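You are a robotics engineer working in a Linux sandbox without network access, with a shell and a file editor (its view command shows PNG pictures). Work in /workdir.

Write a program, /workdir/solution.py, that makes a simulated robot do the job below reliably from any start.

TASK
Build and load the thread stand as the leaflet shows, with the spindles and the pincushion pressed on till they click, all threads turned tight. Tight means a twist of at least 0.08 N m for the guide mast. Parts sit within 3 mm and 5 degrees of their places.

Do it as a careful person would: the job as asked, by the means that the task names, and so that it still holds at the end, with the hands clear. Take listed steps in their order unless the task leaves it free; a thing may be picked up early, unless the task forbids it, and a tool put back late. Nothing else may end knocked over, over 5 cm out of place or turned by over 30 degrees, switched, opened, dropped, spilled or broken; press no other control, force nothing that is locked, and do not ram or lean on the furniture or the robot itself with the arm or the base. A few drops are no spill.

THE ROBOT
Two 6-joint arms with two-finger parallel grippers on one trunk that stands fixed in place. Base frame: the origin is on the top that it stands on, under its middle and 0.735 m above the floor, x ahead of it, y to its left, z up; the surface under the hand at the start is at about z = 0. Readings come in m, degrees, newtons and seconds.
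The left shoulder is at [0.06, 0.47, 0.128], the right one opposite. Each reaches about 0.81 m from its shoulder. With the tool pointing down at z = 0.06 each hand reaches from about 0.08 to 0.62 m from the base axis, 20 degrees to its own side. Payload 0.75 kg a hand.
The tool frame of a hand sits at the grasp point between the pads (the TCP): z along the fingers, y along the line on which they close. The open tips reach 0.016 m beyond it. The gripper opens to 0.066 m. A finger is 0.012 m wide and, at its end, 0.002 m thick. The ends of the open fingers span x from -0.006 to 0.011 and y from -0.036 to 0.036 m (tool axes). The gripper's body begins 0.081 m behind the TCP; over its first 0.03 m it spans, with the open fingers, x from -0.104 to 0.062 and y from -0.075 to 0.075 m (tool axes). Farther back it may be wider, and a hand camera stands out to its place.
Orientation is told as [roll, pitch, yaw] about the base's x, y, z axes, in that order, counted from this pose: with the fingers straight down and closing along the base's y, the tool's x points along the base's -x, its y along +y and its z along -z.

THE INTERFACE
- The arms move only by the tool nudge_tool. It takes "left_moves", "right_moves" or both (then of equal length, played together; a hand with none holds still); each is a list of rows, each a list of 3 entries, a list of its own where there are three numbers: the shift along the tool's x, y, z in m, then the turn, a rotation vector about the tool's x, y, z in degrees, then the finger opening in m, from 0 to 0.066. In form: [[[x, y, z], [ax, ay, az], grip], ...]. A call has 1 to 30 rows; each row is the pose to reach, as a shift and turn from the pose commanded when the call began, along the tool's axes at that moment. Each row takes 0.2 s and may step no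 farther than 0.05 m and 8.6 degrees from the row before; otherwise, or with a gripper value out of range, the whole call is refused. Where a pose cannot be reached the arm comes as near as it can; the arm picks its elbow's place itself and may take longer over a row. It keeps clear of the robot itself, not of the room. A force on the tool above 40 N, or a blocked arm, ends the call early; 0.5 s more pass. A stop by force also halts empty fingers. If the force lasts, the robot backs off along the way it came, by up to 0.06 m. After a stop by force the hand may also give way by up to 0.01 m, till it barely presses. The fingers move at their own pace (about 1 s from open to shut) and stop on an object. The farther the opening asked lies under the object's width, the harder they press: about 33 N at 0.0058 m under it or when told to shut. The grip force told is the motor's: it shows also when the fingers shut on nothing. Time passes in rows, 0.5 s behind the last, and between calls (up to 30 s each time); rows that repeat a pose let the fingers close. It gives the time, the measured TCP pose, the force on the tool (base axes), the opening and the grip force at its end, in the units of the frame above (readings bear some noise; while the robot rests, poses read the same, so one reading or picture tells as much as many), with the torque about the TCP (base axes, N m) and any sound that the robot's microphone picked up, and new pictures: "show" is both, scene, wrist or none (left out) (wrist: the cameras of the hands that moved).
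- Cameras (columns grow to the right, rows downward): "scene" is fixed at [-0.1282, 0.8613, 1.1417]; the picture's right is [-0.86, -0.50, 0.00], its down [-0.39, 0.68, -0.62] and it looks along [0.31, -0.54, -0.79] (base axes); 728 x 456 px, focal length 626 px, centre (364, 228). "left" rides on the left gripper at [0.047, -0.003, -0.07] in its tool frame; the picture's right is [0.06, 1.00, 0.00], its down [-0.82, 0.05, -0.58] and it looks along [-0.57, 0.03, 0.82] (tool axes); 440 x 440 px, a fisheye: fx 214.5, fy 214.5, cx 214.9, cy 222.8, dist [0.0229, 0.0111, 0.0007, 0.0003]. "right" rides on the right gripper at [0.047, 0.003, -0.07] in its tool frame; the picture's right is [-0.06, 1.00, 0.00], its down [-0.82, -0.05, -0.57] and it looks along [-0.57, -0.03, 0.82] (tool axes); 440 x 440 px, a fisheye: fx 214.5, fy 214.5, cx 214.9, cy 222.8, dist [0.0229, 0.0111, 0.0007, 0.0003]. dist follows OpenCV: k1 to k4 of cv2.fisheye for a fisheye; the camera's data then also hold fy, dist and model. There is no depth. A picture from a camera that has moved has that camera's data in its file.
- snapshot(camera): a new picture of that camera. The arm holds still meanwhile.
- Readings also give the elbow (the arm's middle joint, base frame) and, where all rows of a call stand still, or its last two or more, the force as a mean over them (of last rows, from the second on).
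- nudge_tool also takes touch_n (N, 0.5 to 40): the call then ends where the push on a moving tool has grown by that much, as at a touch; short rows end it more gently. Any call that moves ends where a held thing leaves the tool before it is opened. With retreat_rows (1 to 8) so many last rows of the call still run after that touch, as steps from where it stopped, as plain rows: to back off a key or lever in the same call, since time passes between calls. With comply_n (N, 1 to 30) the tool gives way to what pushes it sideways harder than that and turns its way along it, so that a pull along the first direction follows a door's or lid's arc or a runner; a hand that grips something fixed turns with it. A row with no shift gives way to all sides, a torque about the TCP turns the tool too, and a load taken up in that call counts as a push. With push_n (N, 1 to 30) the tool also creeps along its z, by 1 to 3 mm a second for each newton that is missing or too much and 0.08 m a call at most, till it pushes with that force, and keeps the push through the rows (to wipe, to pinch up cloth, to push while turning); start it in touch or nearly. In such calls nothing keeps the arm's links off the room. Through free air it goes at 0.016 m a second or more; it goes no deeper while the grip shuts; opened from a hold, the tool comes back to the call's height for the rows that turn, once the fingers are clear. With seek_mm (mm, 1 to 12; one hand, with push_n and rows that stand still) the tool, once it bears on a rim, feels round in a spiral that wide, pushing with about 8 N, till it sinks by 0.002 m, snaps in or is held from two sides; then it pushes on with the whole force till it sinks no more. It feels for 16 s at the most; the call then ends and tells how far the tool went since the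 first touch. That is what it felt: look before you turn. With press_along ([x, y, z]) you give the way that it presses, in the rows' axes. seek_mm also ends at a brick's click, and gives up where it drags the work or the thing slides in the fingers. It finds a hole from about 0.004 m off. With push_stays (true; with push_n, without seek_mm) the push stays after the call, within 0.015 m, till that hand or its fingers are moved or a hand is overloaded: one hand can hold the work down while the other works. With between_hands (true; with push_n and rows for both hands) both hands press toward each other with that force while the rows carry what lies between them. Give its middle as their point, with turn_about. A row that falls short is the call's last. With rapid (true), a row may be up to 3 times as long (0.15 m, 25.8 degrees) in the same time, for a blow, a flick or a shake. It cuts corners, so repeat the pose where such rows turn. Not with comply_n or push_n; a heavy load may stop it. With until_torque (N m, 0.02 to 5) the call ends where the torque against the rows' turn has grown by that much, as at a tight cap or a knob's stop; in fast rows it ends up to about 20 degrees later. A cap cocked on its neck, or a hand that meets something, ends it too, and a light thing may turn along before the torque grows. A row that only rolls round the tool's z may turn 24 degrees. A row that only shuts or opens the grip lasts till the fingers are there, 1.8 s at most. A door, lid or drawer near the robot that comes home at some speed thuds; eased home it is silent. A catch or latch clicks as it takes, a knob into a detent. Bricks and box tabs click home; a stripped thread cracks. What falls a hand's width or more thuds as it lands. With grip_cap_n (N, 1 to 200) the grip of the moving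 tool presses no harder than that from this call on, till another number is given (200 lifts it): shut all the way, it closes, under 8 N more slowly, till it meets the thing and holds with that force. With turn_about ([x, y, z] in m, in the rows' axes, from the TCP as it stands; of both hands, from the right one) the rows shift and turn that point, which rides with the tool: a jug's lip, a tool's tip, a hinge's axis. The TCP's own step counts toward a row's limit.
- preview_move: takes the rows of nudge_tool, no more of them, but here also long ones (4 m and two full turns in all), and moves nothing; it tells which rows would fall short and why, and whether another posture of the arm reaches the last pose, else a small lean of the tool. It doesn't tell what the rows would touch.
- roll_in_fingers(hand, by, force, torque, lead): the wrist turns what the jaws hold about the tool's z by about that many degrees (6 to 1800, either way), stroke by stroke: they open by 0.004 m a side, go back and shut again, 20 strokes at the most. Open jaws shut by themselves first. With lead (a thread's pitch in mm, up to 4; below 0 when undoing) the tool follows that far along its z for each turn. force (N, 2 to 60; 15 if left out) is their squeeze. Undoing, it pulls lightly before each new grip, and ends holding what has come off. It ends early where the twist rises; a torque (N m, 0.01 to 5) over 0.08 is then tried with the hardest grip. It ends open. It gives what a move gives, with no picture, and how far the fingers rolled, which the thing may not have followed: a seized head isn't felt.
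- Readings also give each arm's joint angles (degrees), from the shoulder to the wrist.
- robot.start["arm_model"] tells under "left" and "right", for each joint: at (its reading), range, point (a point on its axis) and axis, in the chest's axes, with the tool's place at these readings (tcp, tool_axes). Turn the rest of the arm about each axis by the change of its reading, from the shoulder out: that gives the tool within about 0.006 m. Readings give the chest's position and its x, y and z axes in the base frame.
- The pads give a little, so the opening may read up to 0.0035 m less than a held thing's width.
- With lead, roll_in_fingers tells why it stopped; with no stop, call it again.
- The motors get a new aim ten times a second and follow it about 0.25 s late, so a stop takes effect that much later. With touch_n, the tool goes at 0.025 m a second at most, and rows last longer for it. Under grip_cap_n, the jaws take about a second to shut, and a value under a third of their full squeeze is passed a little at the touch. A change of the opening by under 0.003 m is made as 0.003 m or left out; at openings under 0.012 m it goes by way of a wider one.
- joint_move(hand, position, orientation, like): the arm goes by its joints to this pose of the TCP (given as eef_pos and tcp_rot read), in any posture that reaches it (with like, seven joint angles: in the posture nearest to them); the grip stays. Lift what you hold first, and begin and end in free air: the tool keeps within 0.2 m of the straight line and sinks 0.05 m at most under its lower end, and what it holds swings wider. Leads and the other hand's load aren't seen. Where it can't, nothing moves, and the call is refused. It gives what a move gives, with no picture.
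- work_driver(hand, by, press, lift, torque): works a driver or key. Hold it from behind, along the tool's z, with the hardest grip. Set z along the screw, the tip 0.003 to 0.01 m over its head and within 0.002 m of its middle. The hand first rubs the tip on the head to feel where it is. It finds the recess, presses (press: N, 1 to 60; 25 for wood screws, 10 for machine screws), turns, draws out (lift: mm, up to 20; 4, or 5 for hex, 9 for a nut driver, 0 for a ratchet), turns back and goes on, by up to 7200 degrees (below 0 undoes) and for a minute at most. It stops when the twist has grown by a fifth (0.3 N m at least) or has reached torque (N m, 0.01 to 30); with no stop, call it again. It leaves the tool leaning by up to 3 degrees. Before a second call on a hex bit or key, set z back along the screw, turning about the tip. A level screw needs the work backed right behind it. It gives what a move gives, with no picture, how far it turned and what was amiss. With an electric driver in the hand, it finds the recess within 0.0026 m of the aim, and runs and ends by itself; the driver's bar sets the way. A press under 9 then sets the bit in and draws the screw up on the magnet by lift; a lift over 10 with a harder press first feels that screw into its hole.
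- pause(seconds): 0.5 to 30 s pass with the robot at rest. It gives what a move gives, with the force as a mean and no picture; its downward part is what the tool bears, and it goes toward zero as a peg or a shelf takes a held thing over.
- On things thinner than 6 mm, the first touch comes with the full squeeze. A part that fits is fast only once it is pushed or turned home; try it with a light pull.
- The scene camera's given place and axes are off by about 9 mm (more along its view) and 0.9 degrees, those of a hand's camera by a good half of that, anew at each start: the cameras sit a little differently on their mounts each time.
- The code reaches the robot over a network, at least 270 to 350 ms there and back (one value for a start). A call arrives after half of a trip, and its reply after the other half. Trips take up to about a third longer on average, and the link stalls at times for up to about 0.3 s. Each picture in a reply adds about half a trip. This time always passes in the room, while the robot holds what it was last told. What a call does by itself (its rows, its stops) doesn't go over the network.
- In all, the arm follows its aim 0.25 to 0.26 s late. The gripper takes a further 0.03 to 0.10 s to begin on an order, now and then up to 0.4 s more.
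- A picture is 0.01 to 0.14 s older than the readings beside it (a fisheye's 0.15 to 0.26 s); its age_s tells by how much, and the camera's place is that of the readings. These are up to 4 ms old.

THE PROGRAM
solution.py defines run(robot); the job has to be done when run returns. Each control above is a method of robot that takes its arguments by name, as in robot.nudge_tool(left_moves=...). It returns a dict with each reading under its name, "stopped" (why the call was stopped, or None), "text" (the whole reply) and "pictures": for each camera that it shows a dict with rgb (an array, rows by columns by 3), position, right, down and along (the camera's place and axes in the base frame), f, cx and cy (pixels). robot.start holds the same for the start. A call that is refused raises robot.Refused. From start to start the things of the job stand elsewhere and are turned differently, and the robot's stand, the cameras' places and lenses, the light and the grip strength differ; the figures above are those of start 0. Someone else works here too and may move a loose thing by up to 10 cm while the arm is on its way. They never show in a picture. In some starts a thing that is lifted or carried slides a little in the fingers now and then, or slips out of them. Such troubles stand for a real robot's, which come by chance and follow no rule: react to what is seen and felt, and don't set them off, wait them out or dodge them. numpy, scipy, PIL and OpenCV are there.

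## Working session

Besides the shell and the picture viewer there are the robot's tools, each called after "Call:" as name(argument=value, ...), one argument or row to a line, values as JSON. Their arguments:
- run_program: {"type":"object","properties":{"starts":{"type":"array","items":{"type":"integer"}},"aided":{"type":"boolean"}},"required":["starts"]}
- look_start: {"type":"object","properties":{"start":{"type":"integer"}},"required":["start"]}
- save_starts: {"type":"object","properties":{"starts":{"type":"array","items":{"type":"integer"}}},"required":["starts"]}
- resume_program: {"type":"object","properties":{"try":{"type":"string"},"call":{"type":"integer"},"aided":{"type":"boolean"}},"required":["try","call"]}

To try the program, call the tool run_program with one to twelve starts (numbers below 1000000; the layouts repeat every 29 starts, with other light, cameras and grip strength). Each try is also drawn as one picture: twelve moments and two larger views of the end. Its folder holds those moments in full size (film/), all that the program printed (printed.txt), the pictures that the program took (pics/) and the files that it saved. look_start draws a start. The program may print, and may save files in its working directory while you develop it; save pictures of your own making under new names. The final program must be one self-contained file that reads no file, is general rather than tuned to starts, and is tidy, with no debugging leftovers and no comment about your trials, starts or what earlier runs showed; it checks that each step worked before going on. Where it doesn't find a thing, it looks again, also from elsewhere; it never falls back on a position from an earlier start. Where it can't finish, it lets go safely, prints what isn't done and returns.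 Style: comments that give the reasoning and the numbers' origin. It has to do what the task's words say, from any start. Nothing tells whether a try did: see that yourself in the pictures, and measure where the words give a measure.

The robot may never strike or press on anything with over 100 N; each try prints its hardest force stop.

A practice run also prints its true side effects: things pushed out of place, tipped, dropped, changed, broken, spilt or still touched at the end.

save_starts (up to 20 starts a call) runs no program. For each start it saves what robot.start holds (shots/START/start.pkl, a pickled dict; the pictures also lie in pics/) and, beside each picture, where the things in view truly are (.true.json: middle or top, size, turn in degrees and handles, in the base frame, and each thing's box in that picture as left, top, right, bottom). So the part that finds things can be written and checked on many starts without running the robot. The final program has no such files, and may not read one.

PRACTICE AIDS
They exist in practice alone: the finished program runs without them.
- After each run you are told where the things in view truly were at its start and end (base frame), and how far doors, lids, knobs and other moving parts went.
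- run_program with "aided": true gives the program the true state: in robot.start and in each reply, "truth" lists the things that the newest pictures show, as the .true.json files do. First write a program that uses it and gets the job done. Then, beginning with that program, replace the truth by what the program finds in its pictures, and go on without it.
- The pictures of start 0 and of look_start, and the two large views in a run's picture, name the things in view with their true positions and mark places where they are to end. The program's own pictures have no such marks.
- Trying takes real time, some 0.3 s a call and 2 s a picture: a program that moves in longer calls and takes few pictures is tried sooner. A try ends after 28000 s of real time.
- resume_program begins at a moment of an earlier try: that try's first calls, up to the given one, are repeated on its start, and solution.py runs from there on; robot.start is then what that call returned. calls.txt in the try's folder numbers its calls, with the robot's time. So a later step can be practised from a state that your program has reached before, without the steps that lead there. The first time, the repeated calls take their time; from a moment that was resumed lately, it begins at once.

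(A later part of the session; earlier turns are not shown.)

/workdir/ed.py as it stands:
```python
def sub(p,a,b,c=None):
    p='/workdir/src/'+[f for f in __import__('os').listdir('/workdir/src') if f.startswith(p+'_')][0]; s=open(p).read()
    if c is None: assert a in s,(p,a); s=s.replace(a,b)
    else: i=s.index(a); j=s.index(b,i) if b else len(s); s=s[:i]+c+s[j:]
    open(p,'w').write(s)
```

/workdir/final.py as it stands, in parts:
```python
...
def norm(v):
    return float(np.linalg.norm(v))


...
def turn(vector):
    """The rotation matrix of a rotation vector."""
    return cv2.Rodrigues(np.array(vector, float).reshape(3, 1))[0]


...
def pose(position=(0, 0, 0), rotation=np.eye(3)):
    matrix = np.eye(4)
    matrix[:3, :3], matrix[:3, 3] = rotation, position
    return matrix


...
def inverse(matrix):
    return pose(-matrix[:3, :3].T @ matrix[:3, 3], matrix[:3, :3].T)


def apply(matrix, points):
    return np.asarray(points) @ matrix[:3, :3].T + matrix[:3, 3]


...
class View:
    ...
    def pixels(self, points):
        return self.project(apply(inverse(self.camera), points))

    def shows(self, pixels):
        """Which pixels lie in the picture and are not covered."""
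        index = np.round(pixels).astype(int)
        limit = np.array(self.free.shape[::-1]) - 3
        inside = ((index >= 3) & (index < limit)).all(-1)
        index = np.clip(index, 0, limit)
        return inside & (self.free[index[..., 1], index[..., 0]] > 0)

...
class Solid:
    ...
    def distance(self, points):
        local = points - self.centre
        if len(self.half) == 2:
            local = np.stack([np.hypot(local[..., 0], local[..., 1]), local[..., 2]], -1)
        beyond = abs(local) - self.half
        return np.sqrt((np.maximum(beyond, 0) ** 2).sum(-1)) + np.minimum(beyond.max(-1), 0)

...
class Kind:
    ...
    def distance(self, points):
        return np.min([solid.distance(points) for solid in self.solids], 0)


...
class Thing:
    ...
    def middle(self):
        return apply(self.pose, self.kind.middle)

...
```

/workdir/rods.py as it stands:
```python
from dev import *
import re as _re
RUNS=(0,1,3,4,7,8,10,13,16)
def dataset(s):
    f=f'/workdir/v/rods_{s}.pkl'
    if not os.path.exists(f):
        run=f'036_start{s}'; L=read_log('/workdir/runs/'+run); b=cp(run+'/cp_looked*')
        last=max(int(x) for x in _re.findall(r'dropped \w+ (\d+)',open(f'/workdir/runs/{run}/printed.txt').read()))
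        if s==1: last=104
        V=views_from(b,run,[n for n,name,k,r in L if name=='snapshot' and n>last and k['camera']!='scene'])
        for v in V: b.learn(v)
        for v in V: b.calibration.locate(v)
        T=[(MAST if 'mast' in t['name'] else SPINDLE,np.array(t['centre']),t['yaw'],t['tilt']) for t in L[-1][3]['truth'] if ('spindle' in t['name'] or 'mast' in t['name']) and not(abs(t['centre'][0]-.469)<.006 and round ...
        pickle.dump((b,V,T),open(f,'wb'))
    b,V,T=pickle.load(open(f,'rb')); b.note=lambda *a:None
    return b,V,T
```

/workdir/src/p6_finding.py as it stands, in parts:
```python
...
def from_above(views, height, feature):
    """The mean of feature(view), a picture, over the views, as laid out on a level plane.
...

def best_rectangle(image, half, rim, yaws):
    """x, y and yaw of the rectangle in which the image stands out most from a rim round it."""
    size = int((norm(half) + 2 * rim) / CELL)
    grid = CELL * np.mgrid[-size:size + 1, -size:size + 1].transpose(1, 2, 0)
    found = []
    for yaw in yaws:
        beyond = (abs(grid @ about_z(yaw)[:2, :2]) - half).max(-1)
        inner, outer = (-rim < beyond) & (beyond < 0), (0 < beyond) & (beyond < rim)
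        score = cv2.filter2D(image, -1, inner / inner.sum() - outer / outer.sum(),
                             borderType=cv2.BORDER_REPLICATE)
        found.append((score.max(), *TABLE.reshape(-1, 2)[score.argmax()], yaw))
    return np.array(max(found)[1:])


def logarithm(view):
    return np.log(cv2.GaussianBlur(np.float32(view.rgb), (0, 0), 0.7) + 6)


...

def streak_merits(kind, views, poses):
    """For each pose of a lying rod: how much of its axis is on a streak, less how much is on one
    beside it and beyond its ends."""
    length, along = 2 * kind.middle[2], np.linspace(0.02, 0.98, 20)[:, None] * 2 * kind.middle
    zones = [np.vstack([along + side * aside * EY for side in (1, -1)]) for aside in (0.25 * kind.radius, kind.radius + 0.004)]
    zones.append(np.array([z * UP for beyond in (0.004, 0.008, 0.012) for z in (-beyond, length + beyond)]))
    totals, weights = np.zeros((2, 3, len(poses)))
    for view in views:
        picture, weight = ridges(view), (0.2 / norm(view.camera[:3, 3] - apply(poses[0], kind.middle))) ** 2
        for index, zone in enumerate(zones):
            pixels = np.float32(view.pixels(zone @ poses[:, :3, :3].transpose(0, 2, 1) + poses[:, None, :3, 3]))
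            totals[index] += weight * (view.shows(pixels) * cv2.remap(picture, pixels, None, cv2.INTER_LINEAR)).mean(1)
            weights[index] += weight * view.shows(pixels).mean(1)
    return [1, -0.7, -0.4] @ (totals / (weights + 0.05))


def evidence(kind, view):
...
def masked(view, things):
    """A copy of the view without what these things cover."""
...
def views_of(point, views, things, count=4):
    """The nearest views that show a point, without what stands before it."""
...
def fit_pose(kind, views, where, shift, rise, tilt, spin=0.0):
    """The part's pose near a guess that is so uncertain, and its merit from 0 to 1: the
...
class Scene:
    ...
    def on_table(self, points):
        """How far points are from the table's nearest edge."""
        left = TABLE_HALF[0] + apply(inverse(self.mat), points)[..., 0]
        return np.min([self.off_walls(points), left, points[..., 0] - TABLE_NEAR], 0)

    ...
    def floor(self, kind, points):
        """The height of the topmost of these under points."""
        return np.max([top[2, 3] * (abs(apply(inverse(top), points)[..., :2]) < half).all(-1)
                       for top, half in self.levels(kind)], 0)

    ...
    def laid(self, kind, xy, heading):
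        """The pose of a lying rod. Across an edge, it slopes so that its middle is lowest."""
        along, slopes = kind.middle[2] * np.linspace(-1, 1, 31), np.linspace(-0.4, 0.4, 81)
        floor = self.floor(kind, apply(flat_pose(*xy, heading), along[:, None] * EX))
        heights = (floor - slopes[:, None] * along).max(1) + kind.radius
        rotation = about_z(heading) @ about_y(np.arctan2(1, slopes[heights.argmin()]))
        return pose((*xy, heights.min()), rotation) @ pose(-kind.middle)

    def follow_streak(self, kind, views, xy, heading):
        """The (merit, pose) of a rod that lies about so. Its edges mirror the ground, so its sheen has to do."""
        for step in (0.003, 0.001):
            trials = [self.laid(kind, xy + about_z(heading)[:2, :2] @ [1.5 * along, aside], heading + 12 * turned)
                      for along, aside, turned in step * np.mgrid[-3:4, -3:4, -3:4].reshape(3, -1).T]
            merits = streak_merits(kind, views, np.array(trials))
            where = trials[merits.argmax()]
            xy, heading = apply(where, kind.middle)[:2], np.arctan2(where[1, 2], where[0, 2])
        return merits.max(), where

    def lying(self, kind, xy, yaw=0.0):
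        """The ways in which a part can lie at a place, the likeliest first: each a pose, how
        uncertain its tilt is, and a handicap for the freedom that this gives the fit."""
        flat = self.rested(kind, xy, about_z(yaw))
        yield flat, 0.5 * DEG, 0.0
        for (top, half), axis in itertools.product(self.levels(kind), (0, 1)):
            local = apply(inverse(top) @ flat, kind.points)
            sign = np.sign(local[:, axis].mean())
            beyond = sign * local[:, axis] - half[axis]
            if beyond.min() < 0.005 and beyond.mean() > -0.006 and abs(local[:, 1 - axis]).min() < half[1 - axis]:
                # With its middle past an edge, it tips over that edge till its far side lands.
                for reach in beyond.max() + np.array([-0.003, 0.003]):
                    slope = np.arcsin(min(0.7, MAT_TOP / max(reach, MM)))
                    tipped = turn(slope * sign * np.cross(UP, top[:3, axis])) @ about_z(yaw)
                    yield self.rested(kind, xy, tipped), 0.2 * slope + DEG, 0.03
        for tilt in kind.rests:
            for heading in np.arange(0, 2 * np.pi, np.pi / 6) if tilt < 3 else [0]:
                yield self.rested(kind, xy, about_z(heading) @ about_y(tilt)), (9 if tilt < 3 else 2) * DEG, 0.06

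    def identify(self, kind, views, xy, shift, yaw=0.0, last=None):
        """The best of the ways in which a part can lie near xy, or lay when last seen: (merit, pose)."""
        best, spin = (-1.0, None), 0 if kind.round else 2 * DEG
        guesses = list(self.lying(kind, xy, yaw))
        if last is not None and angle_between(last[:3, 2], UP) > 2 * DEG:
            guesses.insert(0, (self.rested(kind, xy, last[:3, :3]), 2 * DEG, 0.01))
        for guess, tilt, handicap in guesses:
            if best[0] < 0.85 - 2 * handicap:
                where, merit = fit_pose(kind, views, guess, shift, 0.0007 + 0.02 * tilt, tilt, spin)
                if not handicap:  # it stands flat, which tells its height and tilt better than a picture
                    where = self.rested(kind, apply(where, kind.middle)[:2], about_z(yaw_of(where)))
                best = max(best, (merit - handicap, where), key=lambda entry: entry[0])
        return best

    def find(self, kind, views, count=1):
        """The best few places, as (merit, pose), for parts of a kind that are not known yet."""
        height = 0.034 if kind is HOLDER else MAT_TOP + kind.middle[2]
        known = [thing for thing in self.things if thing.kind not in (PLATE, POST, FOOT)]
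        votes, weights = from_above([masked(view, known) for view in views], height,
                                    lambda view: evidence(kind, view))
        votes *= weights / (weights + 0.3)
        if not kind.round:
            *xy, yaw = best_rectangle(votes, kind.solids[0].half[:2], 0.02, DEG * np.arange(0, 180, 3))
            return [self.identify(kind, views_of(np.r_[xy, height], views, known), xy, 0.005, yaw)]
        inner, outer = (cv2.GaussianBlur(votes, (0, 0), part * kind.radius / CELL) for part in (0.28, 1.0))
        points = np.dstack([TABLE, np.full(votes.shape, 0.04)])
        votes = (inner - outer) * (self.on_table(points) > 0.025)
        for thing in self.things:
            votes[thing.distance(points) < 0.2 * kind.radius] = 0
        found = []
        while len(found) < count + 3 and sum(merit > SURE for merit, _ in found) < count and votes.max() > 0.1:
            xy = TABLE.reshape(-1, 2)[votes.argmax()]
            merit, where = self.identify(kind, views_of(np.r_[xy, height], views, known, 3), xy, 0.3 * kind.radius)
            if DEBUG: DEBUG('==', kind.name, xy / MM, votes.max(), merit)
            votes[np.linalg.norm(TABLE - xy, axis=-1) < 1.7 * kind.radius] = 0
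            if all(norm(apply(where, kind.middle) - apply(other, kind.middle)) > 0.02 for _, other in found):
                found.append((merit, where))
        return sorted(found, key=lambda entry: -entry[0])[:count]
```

View /workdir/v/m.png

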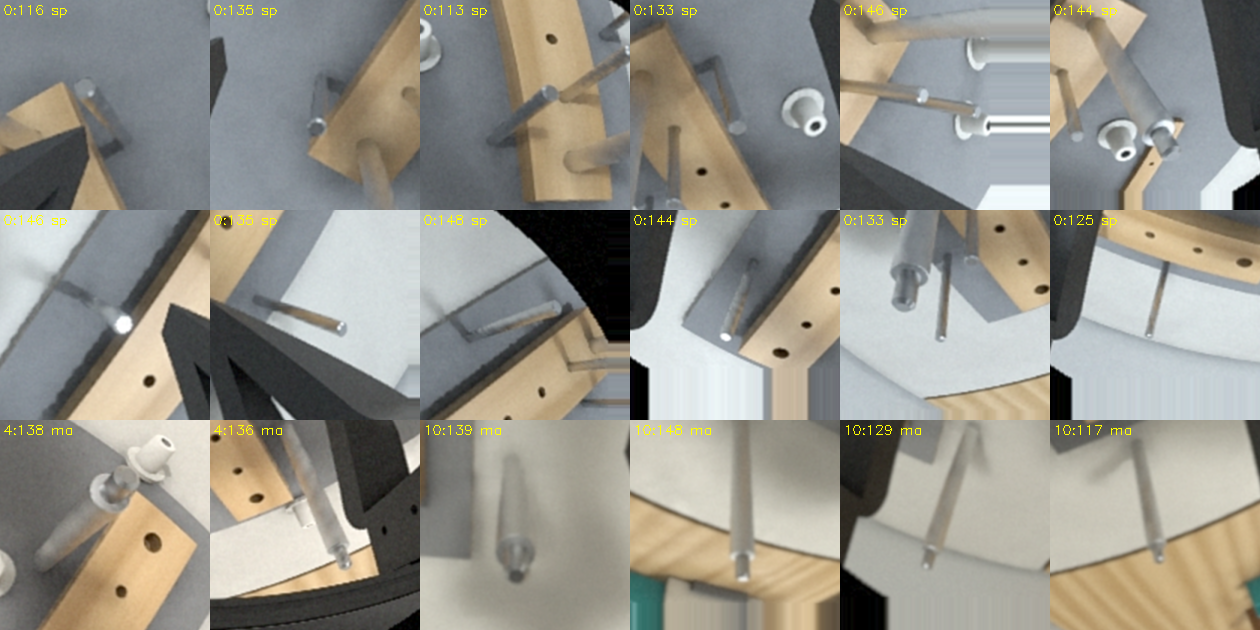

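```bash
cd /workdir && cat > t116.py <<'E'
from rods import *
def plumb(view):
    level=logarithm(view).mean(2)
    slope=gaussian_filter(level,.6,order=(0,1))+1j*gaussian_filter(level,.6,order=(1,0))
    rows,cols=np.indices(level.shape); nadir=view.pixels(view.camera[:3,3]-UP)@[1,1j]
    across=-((slope/np.exp(1j*np.angle(cols+1j*rows-nadir)))**2).real
    return cv2.GaussianBlur(np.tanh(np.sqrt(np.maximum(across,0))/(1.5*EDGE_FLOOR)),(0,0),2.5)
def peaks(votes,kind,sc,n=12):
    inner, outer = (cv2.GaussianBlur(votes, (0, 0), part / CELL) for part in (0.003, .012))
    P=np.dstack([TABLE, np.full(votes.shape, 0.04)]); votes=(inner-outer)*(sc.on_table(P)>.025)
    for t in sc.things: votes[t.distance(P)<.002]=0
    for i in range(n):
        xy=TABLE.reshape(-1,2)[votes.argmax()]; yield xy,votes.max(); votes[np.linalg.norm(TABLE-xy,axis=-1)<.015]=0
for s in (0,4,10):
    b,V0,T=dataset(s); sc=b.scene
    known=[t for t in sc.things if t.kind not in (PLATE,POST,FOOT)]
    for kind,c,yaw,tilt in T:
        if tilt>50: continue
        vs=sorted([v for v in V0 if v.shows(v.pixels(c+kind.middle))],key=lambda v:norm(v.camera[:3,3]-c))
        for V in (V0,vs[:3],vs[:2],vs[1:4]):
            M=[masked(v,known) for v in V]; L=2*kind.middle[2]; out=[]
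            def fa(h,f): v,w=from_above(M,MAT_TOP+h*L,f); return v*w/(w+.3)
            pl={id(v):plumb(v) for v in M}; f=lambda v:pl[id(v)]
            C=[fa(h,f) for h in (.15,.4,.65,.9)]
            for name,votes in (('A',fa(1,lambda v:evidence(kind,v))),('mean',np.mean(C,0)),('min',np.min(C,0)),('geo',np.exp(np.mean(np.log(np.array(C)+.02),0)))):
                pk=list(peaks(votes,kind,sc)); r=next((i for i,(xy,v) in enumerate(pk) if norm(xy-c[:2])<.012),-1)
                out.append('%s %d (%.2f/%.2f)'%(name,r,pk[r][1],pk[0][1]))
            print(s,kind.name,len(V),out)
E
python3 t116.py
```

```text
0 spindle 15 ['A -1 (0.38/0.54)', 'mean -1 (0.24/0.31)', 'min -1 (0.19/0.25)', 'geo -1 (0.24/0.31)']
0 spindle 3 ['A -1 (0.20/0.44)', 'mean 5 (0.21/0.32)', 'min 3 (0.21/0.33)', 'geo 4 (0.22/0.35)']
0 spindle 2 ['A -1 (0.17/0.44)', 'mean 5 (0.21/0.34)', 'min 3 (0.21/0.34)', 'geo 4 (0.22/0.36)']
0 spindle 3 ['A -1 (0.27/0.44)', 'mean 1 (0.25/0.34)', 'min 1 (0.24/0.36)', 'geo 1 (0.26/0.35)']
0 spindle 15 ['A -1 (0.38/0.54)', 'mean 9 (0.24/0.31)', 'min 0 (0.25/0.25)', 'geo 7 (0.25/0.31)']
0 spindle 3 ['A 2 (0.43/0.55)', 'mean 9 (0.24/0.30)', 'min 0 (0.25/0.25)', 'geo 7 (0.24/0.30)']
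0 spindle 2 ['A 2 (0.43/0.55)', 'mean 7 (0.25/0.31)', 'min 1 (0.22/0.24)', 'geo 7 (0.25/0.31)']
0 spindle 3 ['A 3 (0.42/0.55)', 'mean -1 (0.27/0.33)', 'min -1 (0.25/0.31)', 'geo -1 (0.27/0.33)']
4 mast 15 ['A -1 (0.31/0.56)', 'mean -1 (0.21/0.32)', 'min 6 (0.18/0.24)', 'geo -1 (0.19/0.29)']
4 mast 2 ['A -1 (0.13/0.57)', 'mean 0 (0.22/0.22)', 'min 0 (0.22/0.22)', 'geo 0 (0.23/0.23)']
4 mast 2 ['A -1 (0.13/0.57)', 'mean 0 (0.22/0.22)', 'min 0 (0.22/0.22)', 'geo 0 (0.23/0.23)']
4 mast 1 ['A -1 (0.13/0.56)', 'mean 3 (0.18/0.21)', 'min 7 (0.10/0.17)', 'geo 4 (0.15/0.21)']
10 mast 15 ['A -1 (0.30/0.53)', 'mean -1 (0.24/0.34)', 'min 3 (0.23/0.30)', 'geo -1 (0.22/0.35)']
10 mast 3 ['A -1 (0.25/0.49)', 'mean -1 (0.19/0.24)', 'min 0 (0.21/0.21)', 'geo 3 (0.17/0.21)']
10 mast 2 ['A -1 (0.13/0.49)', 'mean -1 (0.16/0.24)', 'min 0 (0.20/0.20)', 'geo 5 (0.17/0.21)']
10 mast 3 ['A -1 (0.30/0.41)', 'mean 1 (0.24/0.24)', 'min 0 (0.28/0.28)', 'geo 0 (0.25/0.25)']
```

```bash
cd /workdir && python3 - <<'E'
from ed import sub
sub('p6','''def streak_merits(''','''def plumb_lines(view):
    """From 0 to 1: how near a pixel is to an edge that runs toward the point right under the camera."""
    level, (rows, columns) = logarithm(view).mean(2), np.indices(view.free.shape)
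    slope = gaussian_filter(level, 0.6, order=(0, 1)) + 1j * gaussian_filter(level, 0.6, order=(1, 0))
    bearing = np.angle(columns + 1j * rows - view.pixels(view.camera[:3, 3] - UP) @ [1, 1j])
    across = -((slope / np.exp(1j * bearing)) ** 2).real
    return gaussian_filter(np.tanh(np.sqrt(np.maximum(across, 0)) / (1.5 * EDGE_FLOOR)), 2.5)


def streak_merits(''')
sub('p6','''def best_rectangle(''','''def votes_for(views, height, feature):
    """The same mean, but less where the views are few or far."""
    mean, weights = from_above(views, height, feature)
    return mean * weights / (weights + 0.3)


def best_rectangle(''')
sub('p6','''        for tilt in kind.rests:
            for heading''','''        for tilt in kind.rests if kind not in RODS else ():
            for heading''')
sub('p6','''        best, spin = (-1.0, None), 0 if kind.round else 2 * DEG
''','''        if kind in RODS and last is not None and last[2, 2] < 0.5:
            return self.follow_streak(kind, views, xy, np.arctan2(last[1, 2], last[0, 2]))
        best, spin = (-1.0, None), 0 if kind.round else 2 * DEG
''')
sub('p6','''        return merits.max(), where
''','''        return merits.max() - 0.05, where  # other streaks reach 0.5
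''')
sub('p6','''    def find(self, kind, views, count=1):''',None,'''    def open_to(self, margin):
        """Which cells of the table have nothing known standing on them or within this margin."""
        points = np.dstack([TABLE, np.full(TABLE.shape[:2], 0.04)])
        return (self.on_table(points) > 0.025) & np.all([thing.distance(points) > margin for thing in self.things], 0)

    def find_lying(self, kind, views, known):
        """The best few places, as (merit, pose), for a rod that has fallen over."""
        points, found = np.dstack([TABLE, np.zeros(TABLE.shape[:2])]), []
        votes = votes_for([masked(view, known) for view in views], self.floor(kind, points) + kind.radius, ridges)
        votes *= self.open_to(0)
        for _ in range(3):
            *xy, heading = best_rectangle(votes, np.r_[kind.middle[2], kind.radius], 0.008, DEG * np.arange(0, 180, 4))
            near = views_of(np.r_[xy, 0.02], views, known)
            merit, where = self.follow_streak(kind, near, xy, heading)
            # A mast's ends differ in their edges; a spindle's are alike.
            ways = where, where @ pose(2 * kind.middle, turn(np.pi * EX))
            found.append((merit, max(ways, key=lambda way: fit_pose(kind, near, way, 0.002, 0.001, 1.5 * DEG)[1])))
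            votes[kind.distance(apply(inverse(self.laid(kind, xy, heading)), points) * [0, 1, 1]) < 0.01] = 0
        return found

    def find(self, kind, views, count=1):
        """The best few places, as (merit, pose), for parts of a kind that are not known yet."""
        height = 0.034 if kind is HOLDER else MAT_TOP + kind.middle[2]
        known = [thing for thing in self.things if thing.kind not in (PLATE, POST, FOOT)]
        clear = [masked(view, known) for view in views]
        if kind in RODS:  # one that is dropped may also land on its foot
            votes = np.min([votes_for(clear, part * height, plumb_lines) for part in (0.4, 0.8, 1.3, 1.7)], 0)
            found, tries, size = self.find_lying(kind, views, known), 8, 0.011
        else:
            votes, found, tries, size = votes_for(clear, height, lambda view: evidence(kind, view)), [], count + 3, kind.radius
        if not kind.round:
            *xy, yaw = best_rectangle(votes, kind.solids[0].half[:2], 0.02, DEG * np.arange(0, 180, 3))
            return [self.identify(kind, views_of(np.r_[xy, height], views, known), xy, 0.005, yaw)]
        inner, outer = (cv2.GaussianBlur(votes, (0, 0), part * size / CELL) for part in (0.28, 1.0))
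        votes = (inner - outer) * self.open_to(0.2 * size)
        while tries and sum(merit > SURE + 0.2 * (kind in RODS) for merit, _ in found) < count and votes.max() > 0.1:
            xy = TABLE.reshape(-1, 2)[votes.argmax()]
            merit, where = self.identify(kind, views_of(np.r_[xy, height], views, known, 3), xy, 0.3 * size)
            if DEBUG: DEBUG('==', kind.name, xy / MM, votes.max(), merit)
            votes[np.linalg.norm(TABLE - xy, axis=-1) < 1.7 * size] = 0
            if all(norm(apply(where, kind.middle) - apply(other, kind.middle)) > 0.02 for _, other in found):
                found, tries = found + [(merit, where)], tries - 1
        return sorted(found, key=lambda entry: -entry[0])[:count]
''')
E
cat > t117.py <<'E'
from rods import *
for s in map(int,sys.argv[1:]):
    b,V0,T=dataset(s); sc=b.scene
    print(s,[(k.name[:2],np.int32(c*1e3).tolist(),t) for k,c,y,t in T])
    for V in (V0[:1],V0[:3],V0[3:7],V0):
      for kind in RODS:
        t0=time.time(); out=[]
        for m,wh in sc.find(kind,V,3):
            c=apply(wh,kind.middle); near=min(T,key=lambda t:norm(t[1]-c)); d=norm(c-near[1])
            if m>.4: out.append('%s%s %.2f %s'%('U' if wh[2,2]>.5 else 'L','' if d<.025 else str(np.int32(c*1e3).tolist()),m,'FALSE' if d>.045 else 'ok' if near[0] is kind and d<.025 else 'other'))
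        print('   ',len(V),kind.name[:2],out,'%.0fs'%(time.time()-t0))
E
(python3 t117.py 0 1 3 4 7 > v/a.txt &  python3 t117.py 8 10 13 16 > v/b.txt; wait); cat v/a.txt v/b.txt
```

```text
0 [('sp', [419, 260, 54], 0), ('sp', [530, 357, 54], 0), ('ma', [96, 271, 7], 90)]
    1 ma ['L 0.58 ok'] 4s
    1 sp ['L[115, 287, 3] 0.71 other', 'U[319, 302, 54] 0.50 FALSE', 'U[331, 197, 54] 0.48 FALSE'] 3s
    3 ma [] 4s
    3 sp ['U 0.84 ok', 'U 0.75 ok', 'L 0.57 other'] 5s
    4 ma ['L 0.59 ok', 'U[162, 306, 74] 0.42 FALSE'] 5s
    4 sp ['U 0.69 ok'] 5s
    15 ma ['L 0.52 ok'] 8s
    15 sp ['U 0.81 ok', 'U[556, 135, 45] 0.43 FALSE'] 7s
1 [('sp', [643, 358, 4], 90), ('ma', [574, 381, 7], 90)]
    1 ma ['U[517, 400, 83] 0.73 FALSE', 'L[598, 546, 7] 0.42 FALSE', 'L[683, 528, 7] 0.40 FALSE'] 4s
    1 sp ['U[221, 108, 54] 0.49 FALSE', 'U[198, -74, 45] 0.47 FALSE', 'L[670, 513, 3] 0.45 FALSE'] 4s
    3 ma ['L[585, 282, 12] 0.67 FALSE', 'L[598, 546, 7] 0.42 FALSE'] 5s
    3 sp ['U[198, -74, 45] 0.47 FALSE', 'L[723, 255, 3] 0.46 FALSE', 'L[670, 513, 3] 0.45 FALSE'] 5s
    4 ma [] 5s
    4 sp ['U[387, 326, 54] 0.40 FALSE'] 5s
    12 ma ['L 0.62 ok'] 9s
    12 sp ['L[569, 339, 3] 0.61 other', 'U[556, 149, 62] 0.54 FALSE', 'U[549, 80, 54] 0.49 FALSE'] 8s
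3 [('sp', [340, 109, 27], 90), ('sp', [295, 128, 13], 90), ('ma', [595, 317, 11], 94)]
    1 ma ['L 0.74 other'] 4s
    1 sp ['L 0.83 ok', 'L 0.75 ok', 'U[344, 109, 68] 0.53 other'] 4s
    3 ma ['L 0.56 other', 'U[44, 57, 74] 0.52 FALSE', 'L[581, 371, 12] 0.43 FALSE'] 6s
    3 sp ['L 0.82 ok', 'L 0.76 ok'] 5s
    4 ma ['L 0.56 other'] 5s
    4 sp ['L 0.77 ok', 'L 0.73 ok', 'U[199, -77, 45] 0.54 FALSE'] 5s
    15 ma ['L 0.71 ok', 'L 0.56 other'] 8s
    15 sp ['L 0.81 ok', 'L 0.79 ok', 'L[616, 341, 3] 0.54 other'] 7s
4 [('sp', [371, 108, 32], 96), ('sp', [349, 121, 27], 90), ('ma', [414, 364, 84], 0)]
    1 ma ['L 0.53 other', 'U[305, 123, 81] 0.51 FALSE', 'L 0.49 other'] 4s
    1 sp ['L 0.81 ok', 'L 0.70 ok', 'U[328, 93, 68] 0.63 FALSE'] 4s
    3 ma ['L[358, -269, 16] 0.61 FALSE', 'L 0.48 other'] 4s
    3 sp ['L 0.80 ok', 'L 0.69 ok', 'L[357, -285, 12] 0.47 FALSE'] 4s
    4 ma ['L 0.44 other', 'L 0.42 other'] 5s
    4 sp ['L 0.75 ok', 'U[201, 160, 54] 0.45 FALSE', 'U[197, 195, 45] 0.43 FALSE'] 5s
    15 ma ['U 0.53 ok', 'L 0.49 other', 'L 0.49 other'] 7s
    15 sp ['L 0.78 ok', 'L 0.72 ok', 'U[687, -162, 45] 0.48 FALSE'] 7s
7 [('sp', [323, 344, 13], 90), ('sp', [310, 212, 13], 90), ('ma', [330, 101, 30], 90)]
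    1 ma ['L[301, 184, 16] 0.74 other', 'L 0.58 other'] 3s
    1 sp ['L 0.90 ok', 'L 0.85 ok', 'U[294, 330, 54] 0.43 FALSE'] 3s
    3 ma ['L 0.86 ok', 'L[297, 180, 16] 0.53 other', 'L[353, 342, 16] 0.48 other'] 4s
    3 sp ['L 0.90 ok', 'L 0.58 ok', 'L[298, 106, 22] 0.58 other'] 5s
    4 ma ['L 0.81 ok', 'L[295, 183, 16] 0.48 other'] 5s
    4 sp ['L 0.87 ok', 'U[53, 27, 45] 0.49 FALSE', 'L[365, 89, 26] 0.46 other'] 5s
    15 ma ['L 0.86 ok', 'L 0.54 other', 'L[352, 341, 16] 0.52 other'] 8s
    15 sp ['L 0.83 ok', 'L 0.71 ok', 'L[359, 89, 26] 0.47 other'] 8s
8 [('sp', [434, 335, 13], 90), ('sp', [421, 430, 4], 90), ('ma', [349, 298, 16], 90)]
    1 ma ['L 0.73 ok'] 4s
    1 sp ['L 0.84 ok', 'L[360, 322, 12] 0.66 other', 'L[328, 256, 12] 0.50 FALSE'] 4s
    3 ma ['L 0.73 ok', 'U[510, 217, 107] 0.41 FALSE'] 5s
    3 sp ['L 0.72 ok', 'L[331, 257, 12] 0.57 other', 'U[504, 346, 63] 0.55 FALSE'] 6s
    4 ma ['L 0.63 ok', 'U[222, 241, 64] 0.40 FALSE'] 6s
    4 sp ['U[204, -68, 45] 0.52 FALSE', 'L 0.51 other', 'U[214, 252, 54] 0.42 FALSE'] 5s
    15 ma ['L 0.78 ok'] 8s
    15 sp ['L 0.76 ok', 'L[361, 323, 12] 0.51 other'] 8s
10 [('sp', [354, 329, 13], 90), ('sp', [388, 156, 27], 90), ('ma', [471, 508, 75], 0)]
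    1 ma ['L 0.58 other', 'L 0.53 other'] 3s
    1 sp ['L 0.88 ok', 'L 0.79 ok', 'U[356, 296, 54] 0.46 FALSE'] 3s
    3 ma ['U 0.84 ok', 'L[371, 129, 30] 0.68 other', 'U[492, 525, 74] 0.48 other'] 5s
    3 sp ['L 0.88 ok', 'L 0.82 ok', 'U[481, 520, 45] 0.47 other'] 5s
    4 ma ['U 0.76 ok', 'L[525, 485, 7] 0.41 FALSE'] 5s
    4 sp ['L[517, 489, 3] 0.48 FALSE', 'L 0.46 ok', 'U[472, 500, 45] 0.42 other'] 5s
    15 ma ['U 0.75 ok', 'L 0.52 other', 'L 0.42 other'] 8s
    15 sp ['L 0.91 ok', 'L 0.81 ok', 'U[523, -171, 54] 0.41 FALSE'] 8s
13 [('sp', [253, -29, 13], 90), ('sp', [394, 292, 13], 90), ('ma', [344, 38, 30], 90)]
    1 ma ['L 0.88 ok', 'L[187, 394, 7] 0.44 FALSE'] 4s
    1 sp ['L 0.85 ok', 'L[301, 55, 25] 0.63 FALSE', 'L[532, 420, 12] 0.56 FALSE'] 4s
    3 ma ['L 0.90 ok', 'L[187, 394, 7] 0.44 FALSE'] 5s
    3 sp ['L 0.73 ok', 'L 0.71 ok', 'L[374, 30, 26] 0.50 other'] 5s
    4 ma ['L 0.80 ok', 'L[8, -76, 7] 0.55 FALSE'] 5s
    4 sp ['L 0.83 ok', 'L 0.75 ok', 'L[22, -61, 3] 0.47 FALSE'] 5s
    15 ma ['L 0.90 ok', 'L 0.41 other'] 8s
    15 sp ['L 0.79 ok', 'L 0.76 ok', 'L[373, 32, 26] 0.44 other'] 8s
16 [('sp', [522, 341, 13], 90), ('sp', [588, 377, 9], 96), ('ma', [402, 508, 12], 86)]
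    1 ma ['U[547, 365, 95] 0.50 FALSE', 'L[515, 313, 16] 0.46 other'] 4s
    1 sp ['L 0.76 ok', 'U[547, 381, 54] 0.59 FALSE', 'U[530, 340, 54] 0.56 other'] 4s
    3 ma ['L 0.68 ok', 'U[552, 390, 87] 0.43 FALSE', 'U[514, 379, 83] 0.41 FALSE'] 6s
    3 sp ['L 0.74 ok', 'U[553, 280, 45] 0.54 FALSE', 'U[551, 181, 54] 0.52 FALSE'] 5s
    4 ma ['L[628, 242, 7] 0.53 FALSE', 'U[292, -84, 97] 0.46 FALSE', 'L[571, -255, 12] 0.42 FALSE'] 5s
    4 sp ['L[584, -267, 3] 0.56 FALSE', 'U[209, 274, 54] 0.45 FALSE', 'L[694, 240, 3] 0.40 FALSE'] 4s
    15 ma ['L 0.51 ok', 'L[562, -277, 7] 0.46 FALSE', 'U[562, 52, 78] 0.46 FALSE'] 8s
    15 sp ['L 0.66 ok', 'U[559, 50, 45] 0.52 FALSE', 'U[552, 162, 45] 0.51 FALSE'] 8s
```

```bash
cd /workdir && ls && wc -l src/*.py
```

```text
V.pkl
__pycache__
bak
build.py
cal.pkl
dev.py
dry.py
dryall.sh
e1.py
e2.py
e3.py
e4.py
e5.py
e6.py
e7.py
e8.py
ed.py
final.py
found.pkl
geo.py
inhand025.pkl
jq.py
mont.py
parts025.pkl
pics
pk.py
rods.py
runs
shots
sol_main.py
solution.py
src
start0
surv.pkl
t1.py
t10.py
t100.py
t101.py
t102.py
t103.py
t104.py
t105.py
t106.py
t107.py
t108.py
t109.py
t11.py
t110.py
t111.py
t112.py
t113.py
t114.py
t115.py
t116.py
t117.py
t12.py
t13.py
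t14.py
t15.py
t16.py
t17.py
t18.py
t19.py
t2.py
t20.py
t21.py
t22.py
t23.py
t24.py
t25.py
t26.py
t27.py
t28.py
t29.py
t3.py
t30.py
t31.py
t32.py
t4.py
t40.py
t41.py
t42.py
t43.py
t44.py
t45.py
t46.py
t47.py
t48.py
t5.py
t50.py
t51.py
t52.py
t53.py
t54.py
t55.py
t56.py
t57.py
t58.py
t59.py
t6.py
t60.py
t61.py
t62.py
t63.py
t64.py
t65.py
t66.py
t67.py
t68.py
t69.py
t7.py
t70.py
t71.py
t72.py
t73.py
t74.py
t75.py
t76.py
t77.py
t78.py
t79.py
t8.py
t80.py
t81.py
t82.py
t83.py
t84.py
t85.py
t86.py
t87.py
t88.py
t89.py
t9.py
t90.py
t91.py
t92.py
t93.py
t94.py
t95.py
t96.py
t97.py
t98.py
tools_sum.py
tr.sh
v
vis.py
xp.py
     9 src/p0_head.py
   154 src/p1_geometry.py
   244 src/p2_edges.py
    52 src/p2b_shapes.py
   175 src/p3_calibration.py
   183 src/p4_motion.py
   147 src/p5_parts.py
   391 src/p6_finding.py
   400 src/p7_planning.py
   434 src/p8_handling.py
   389 src/p9_job.py
  2578 total
```

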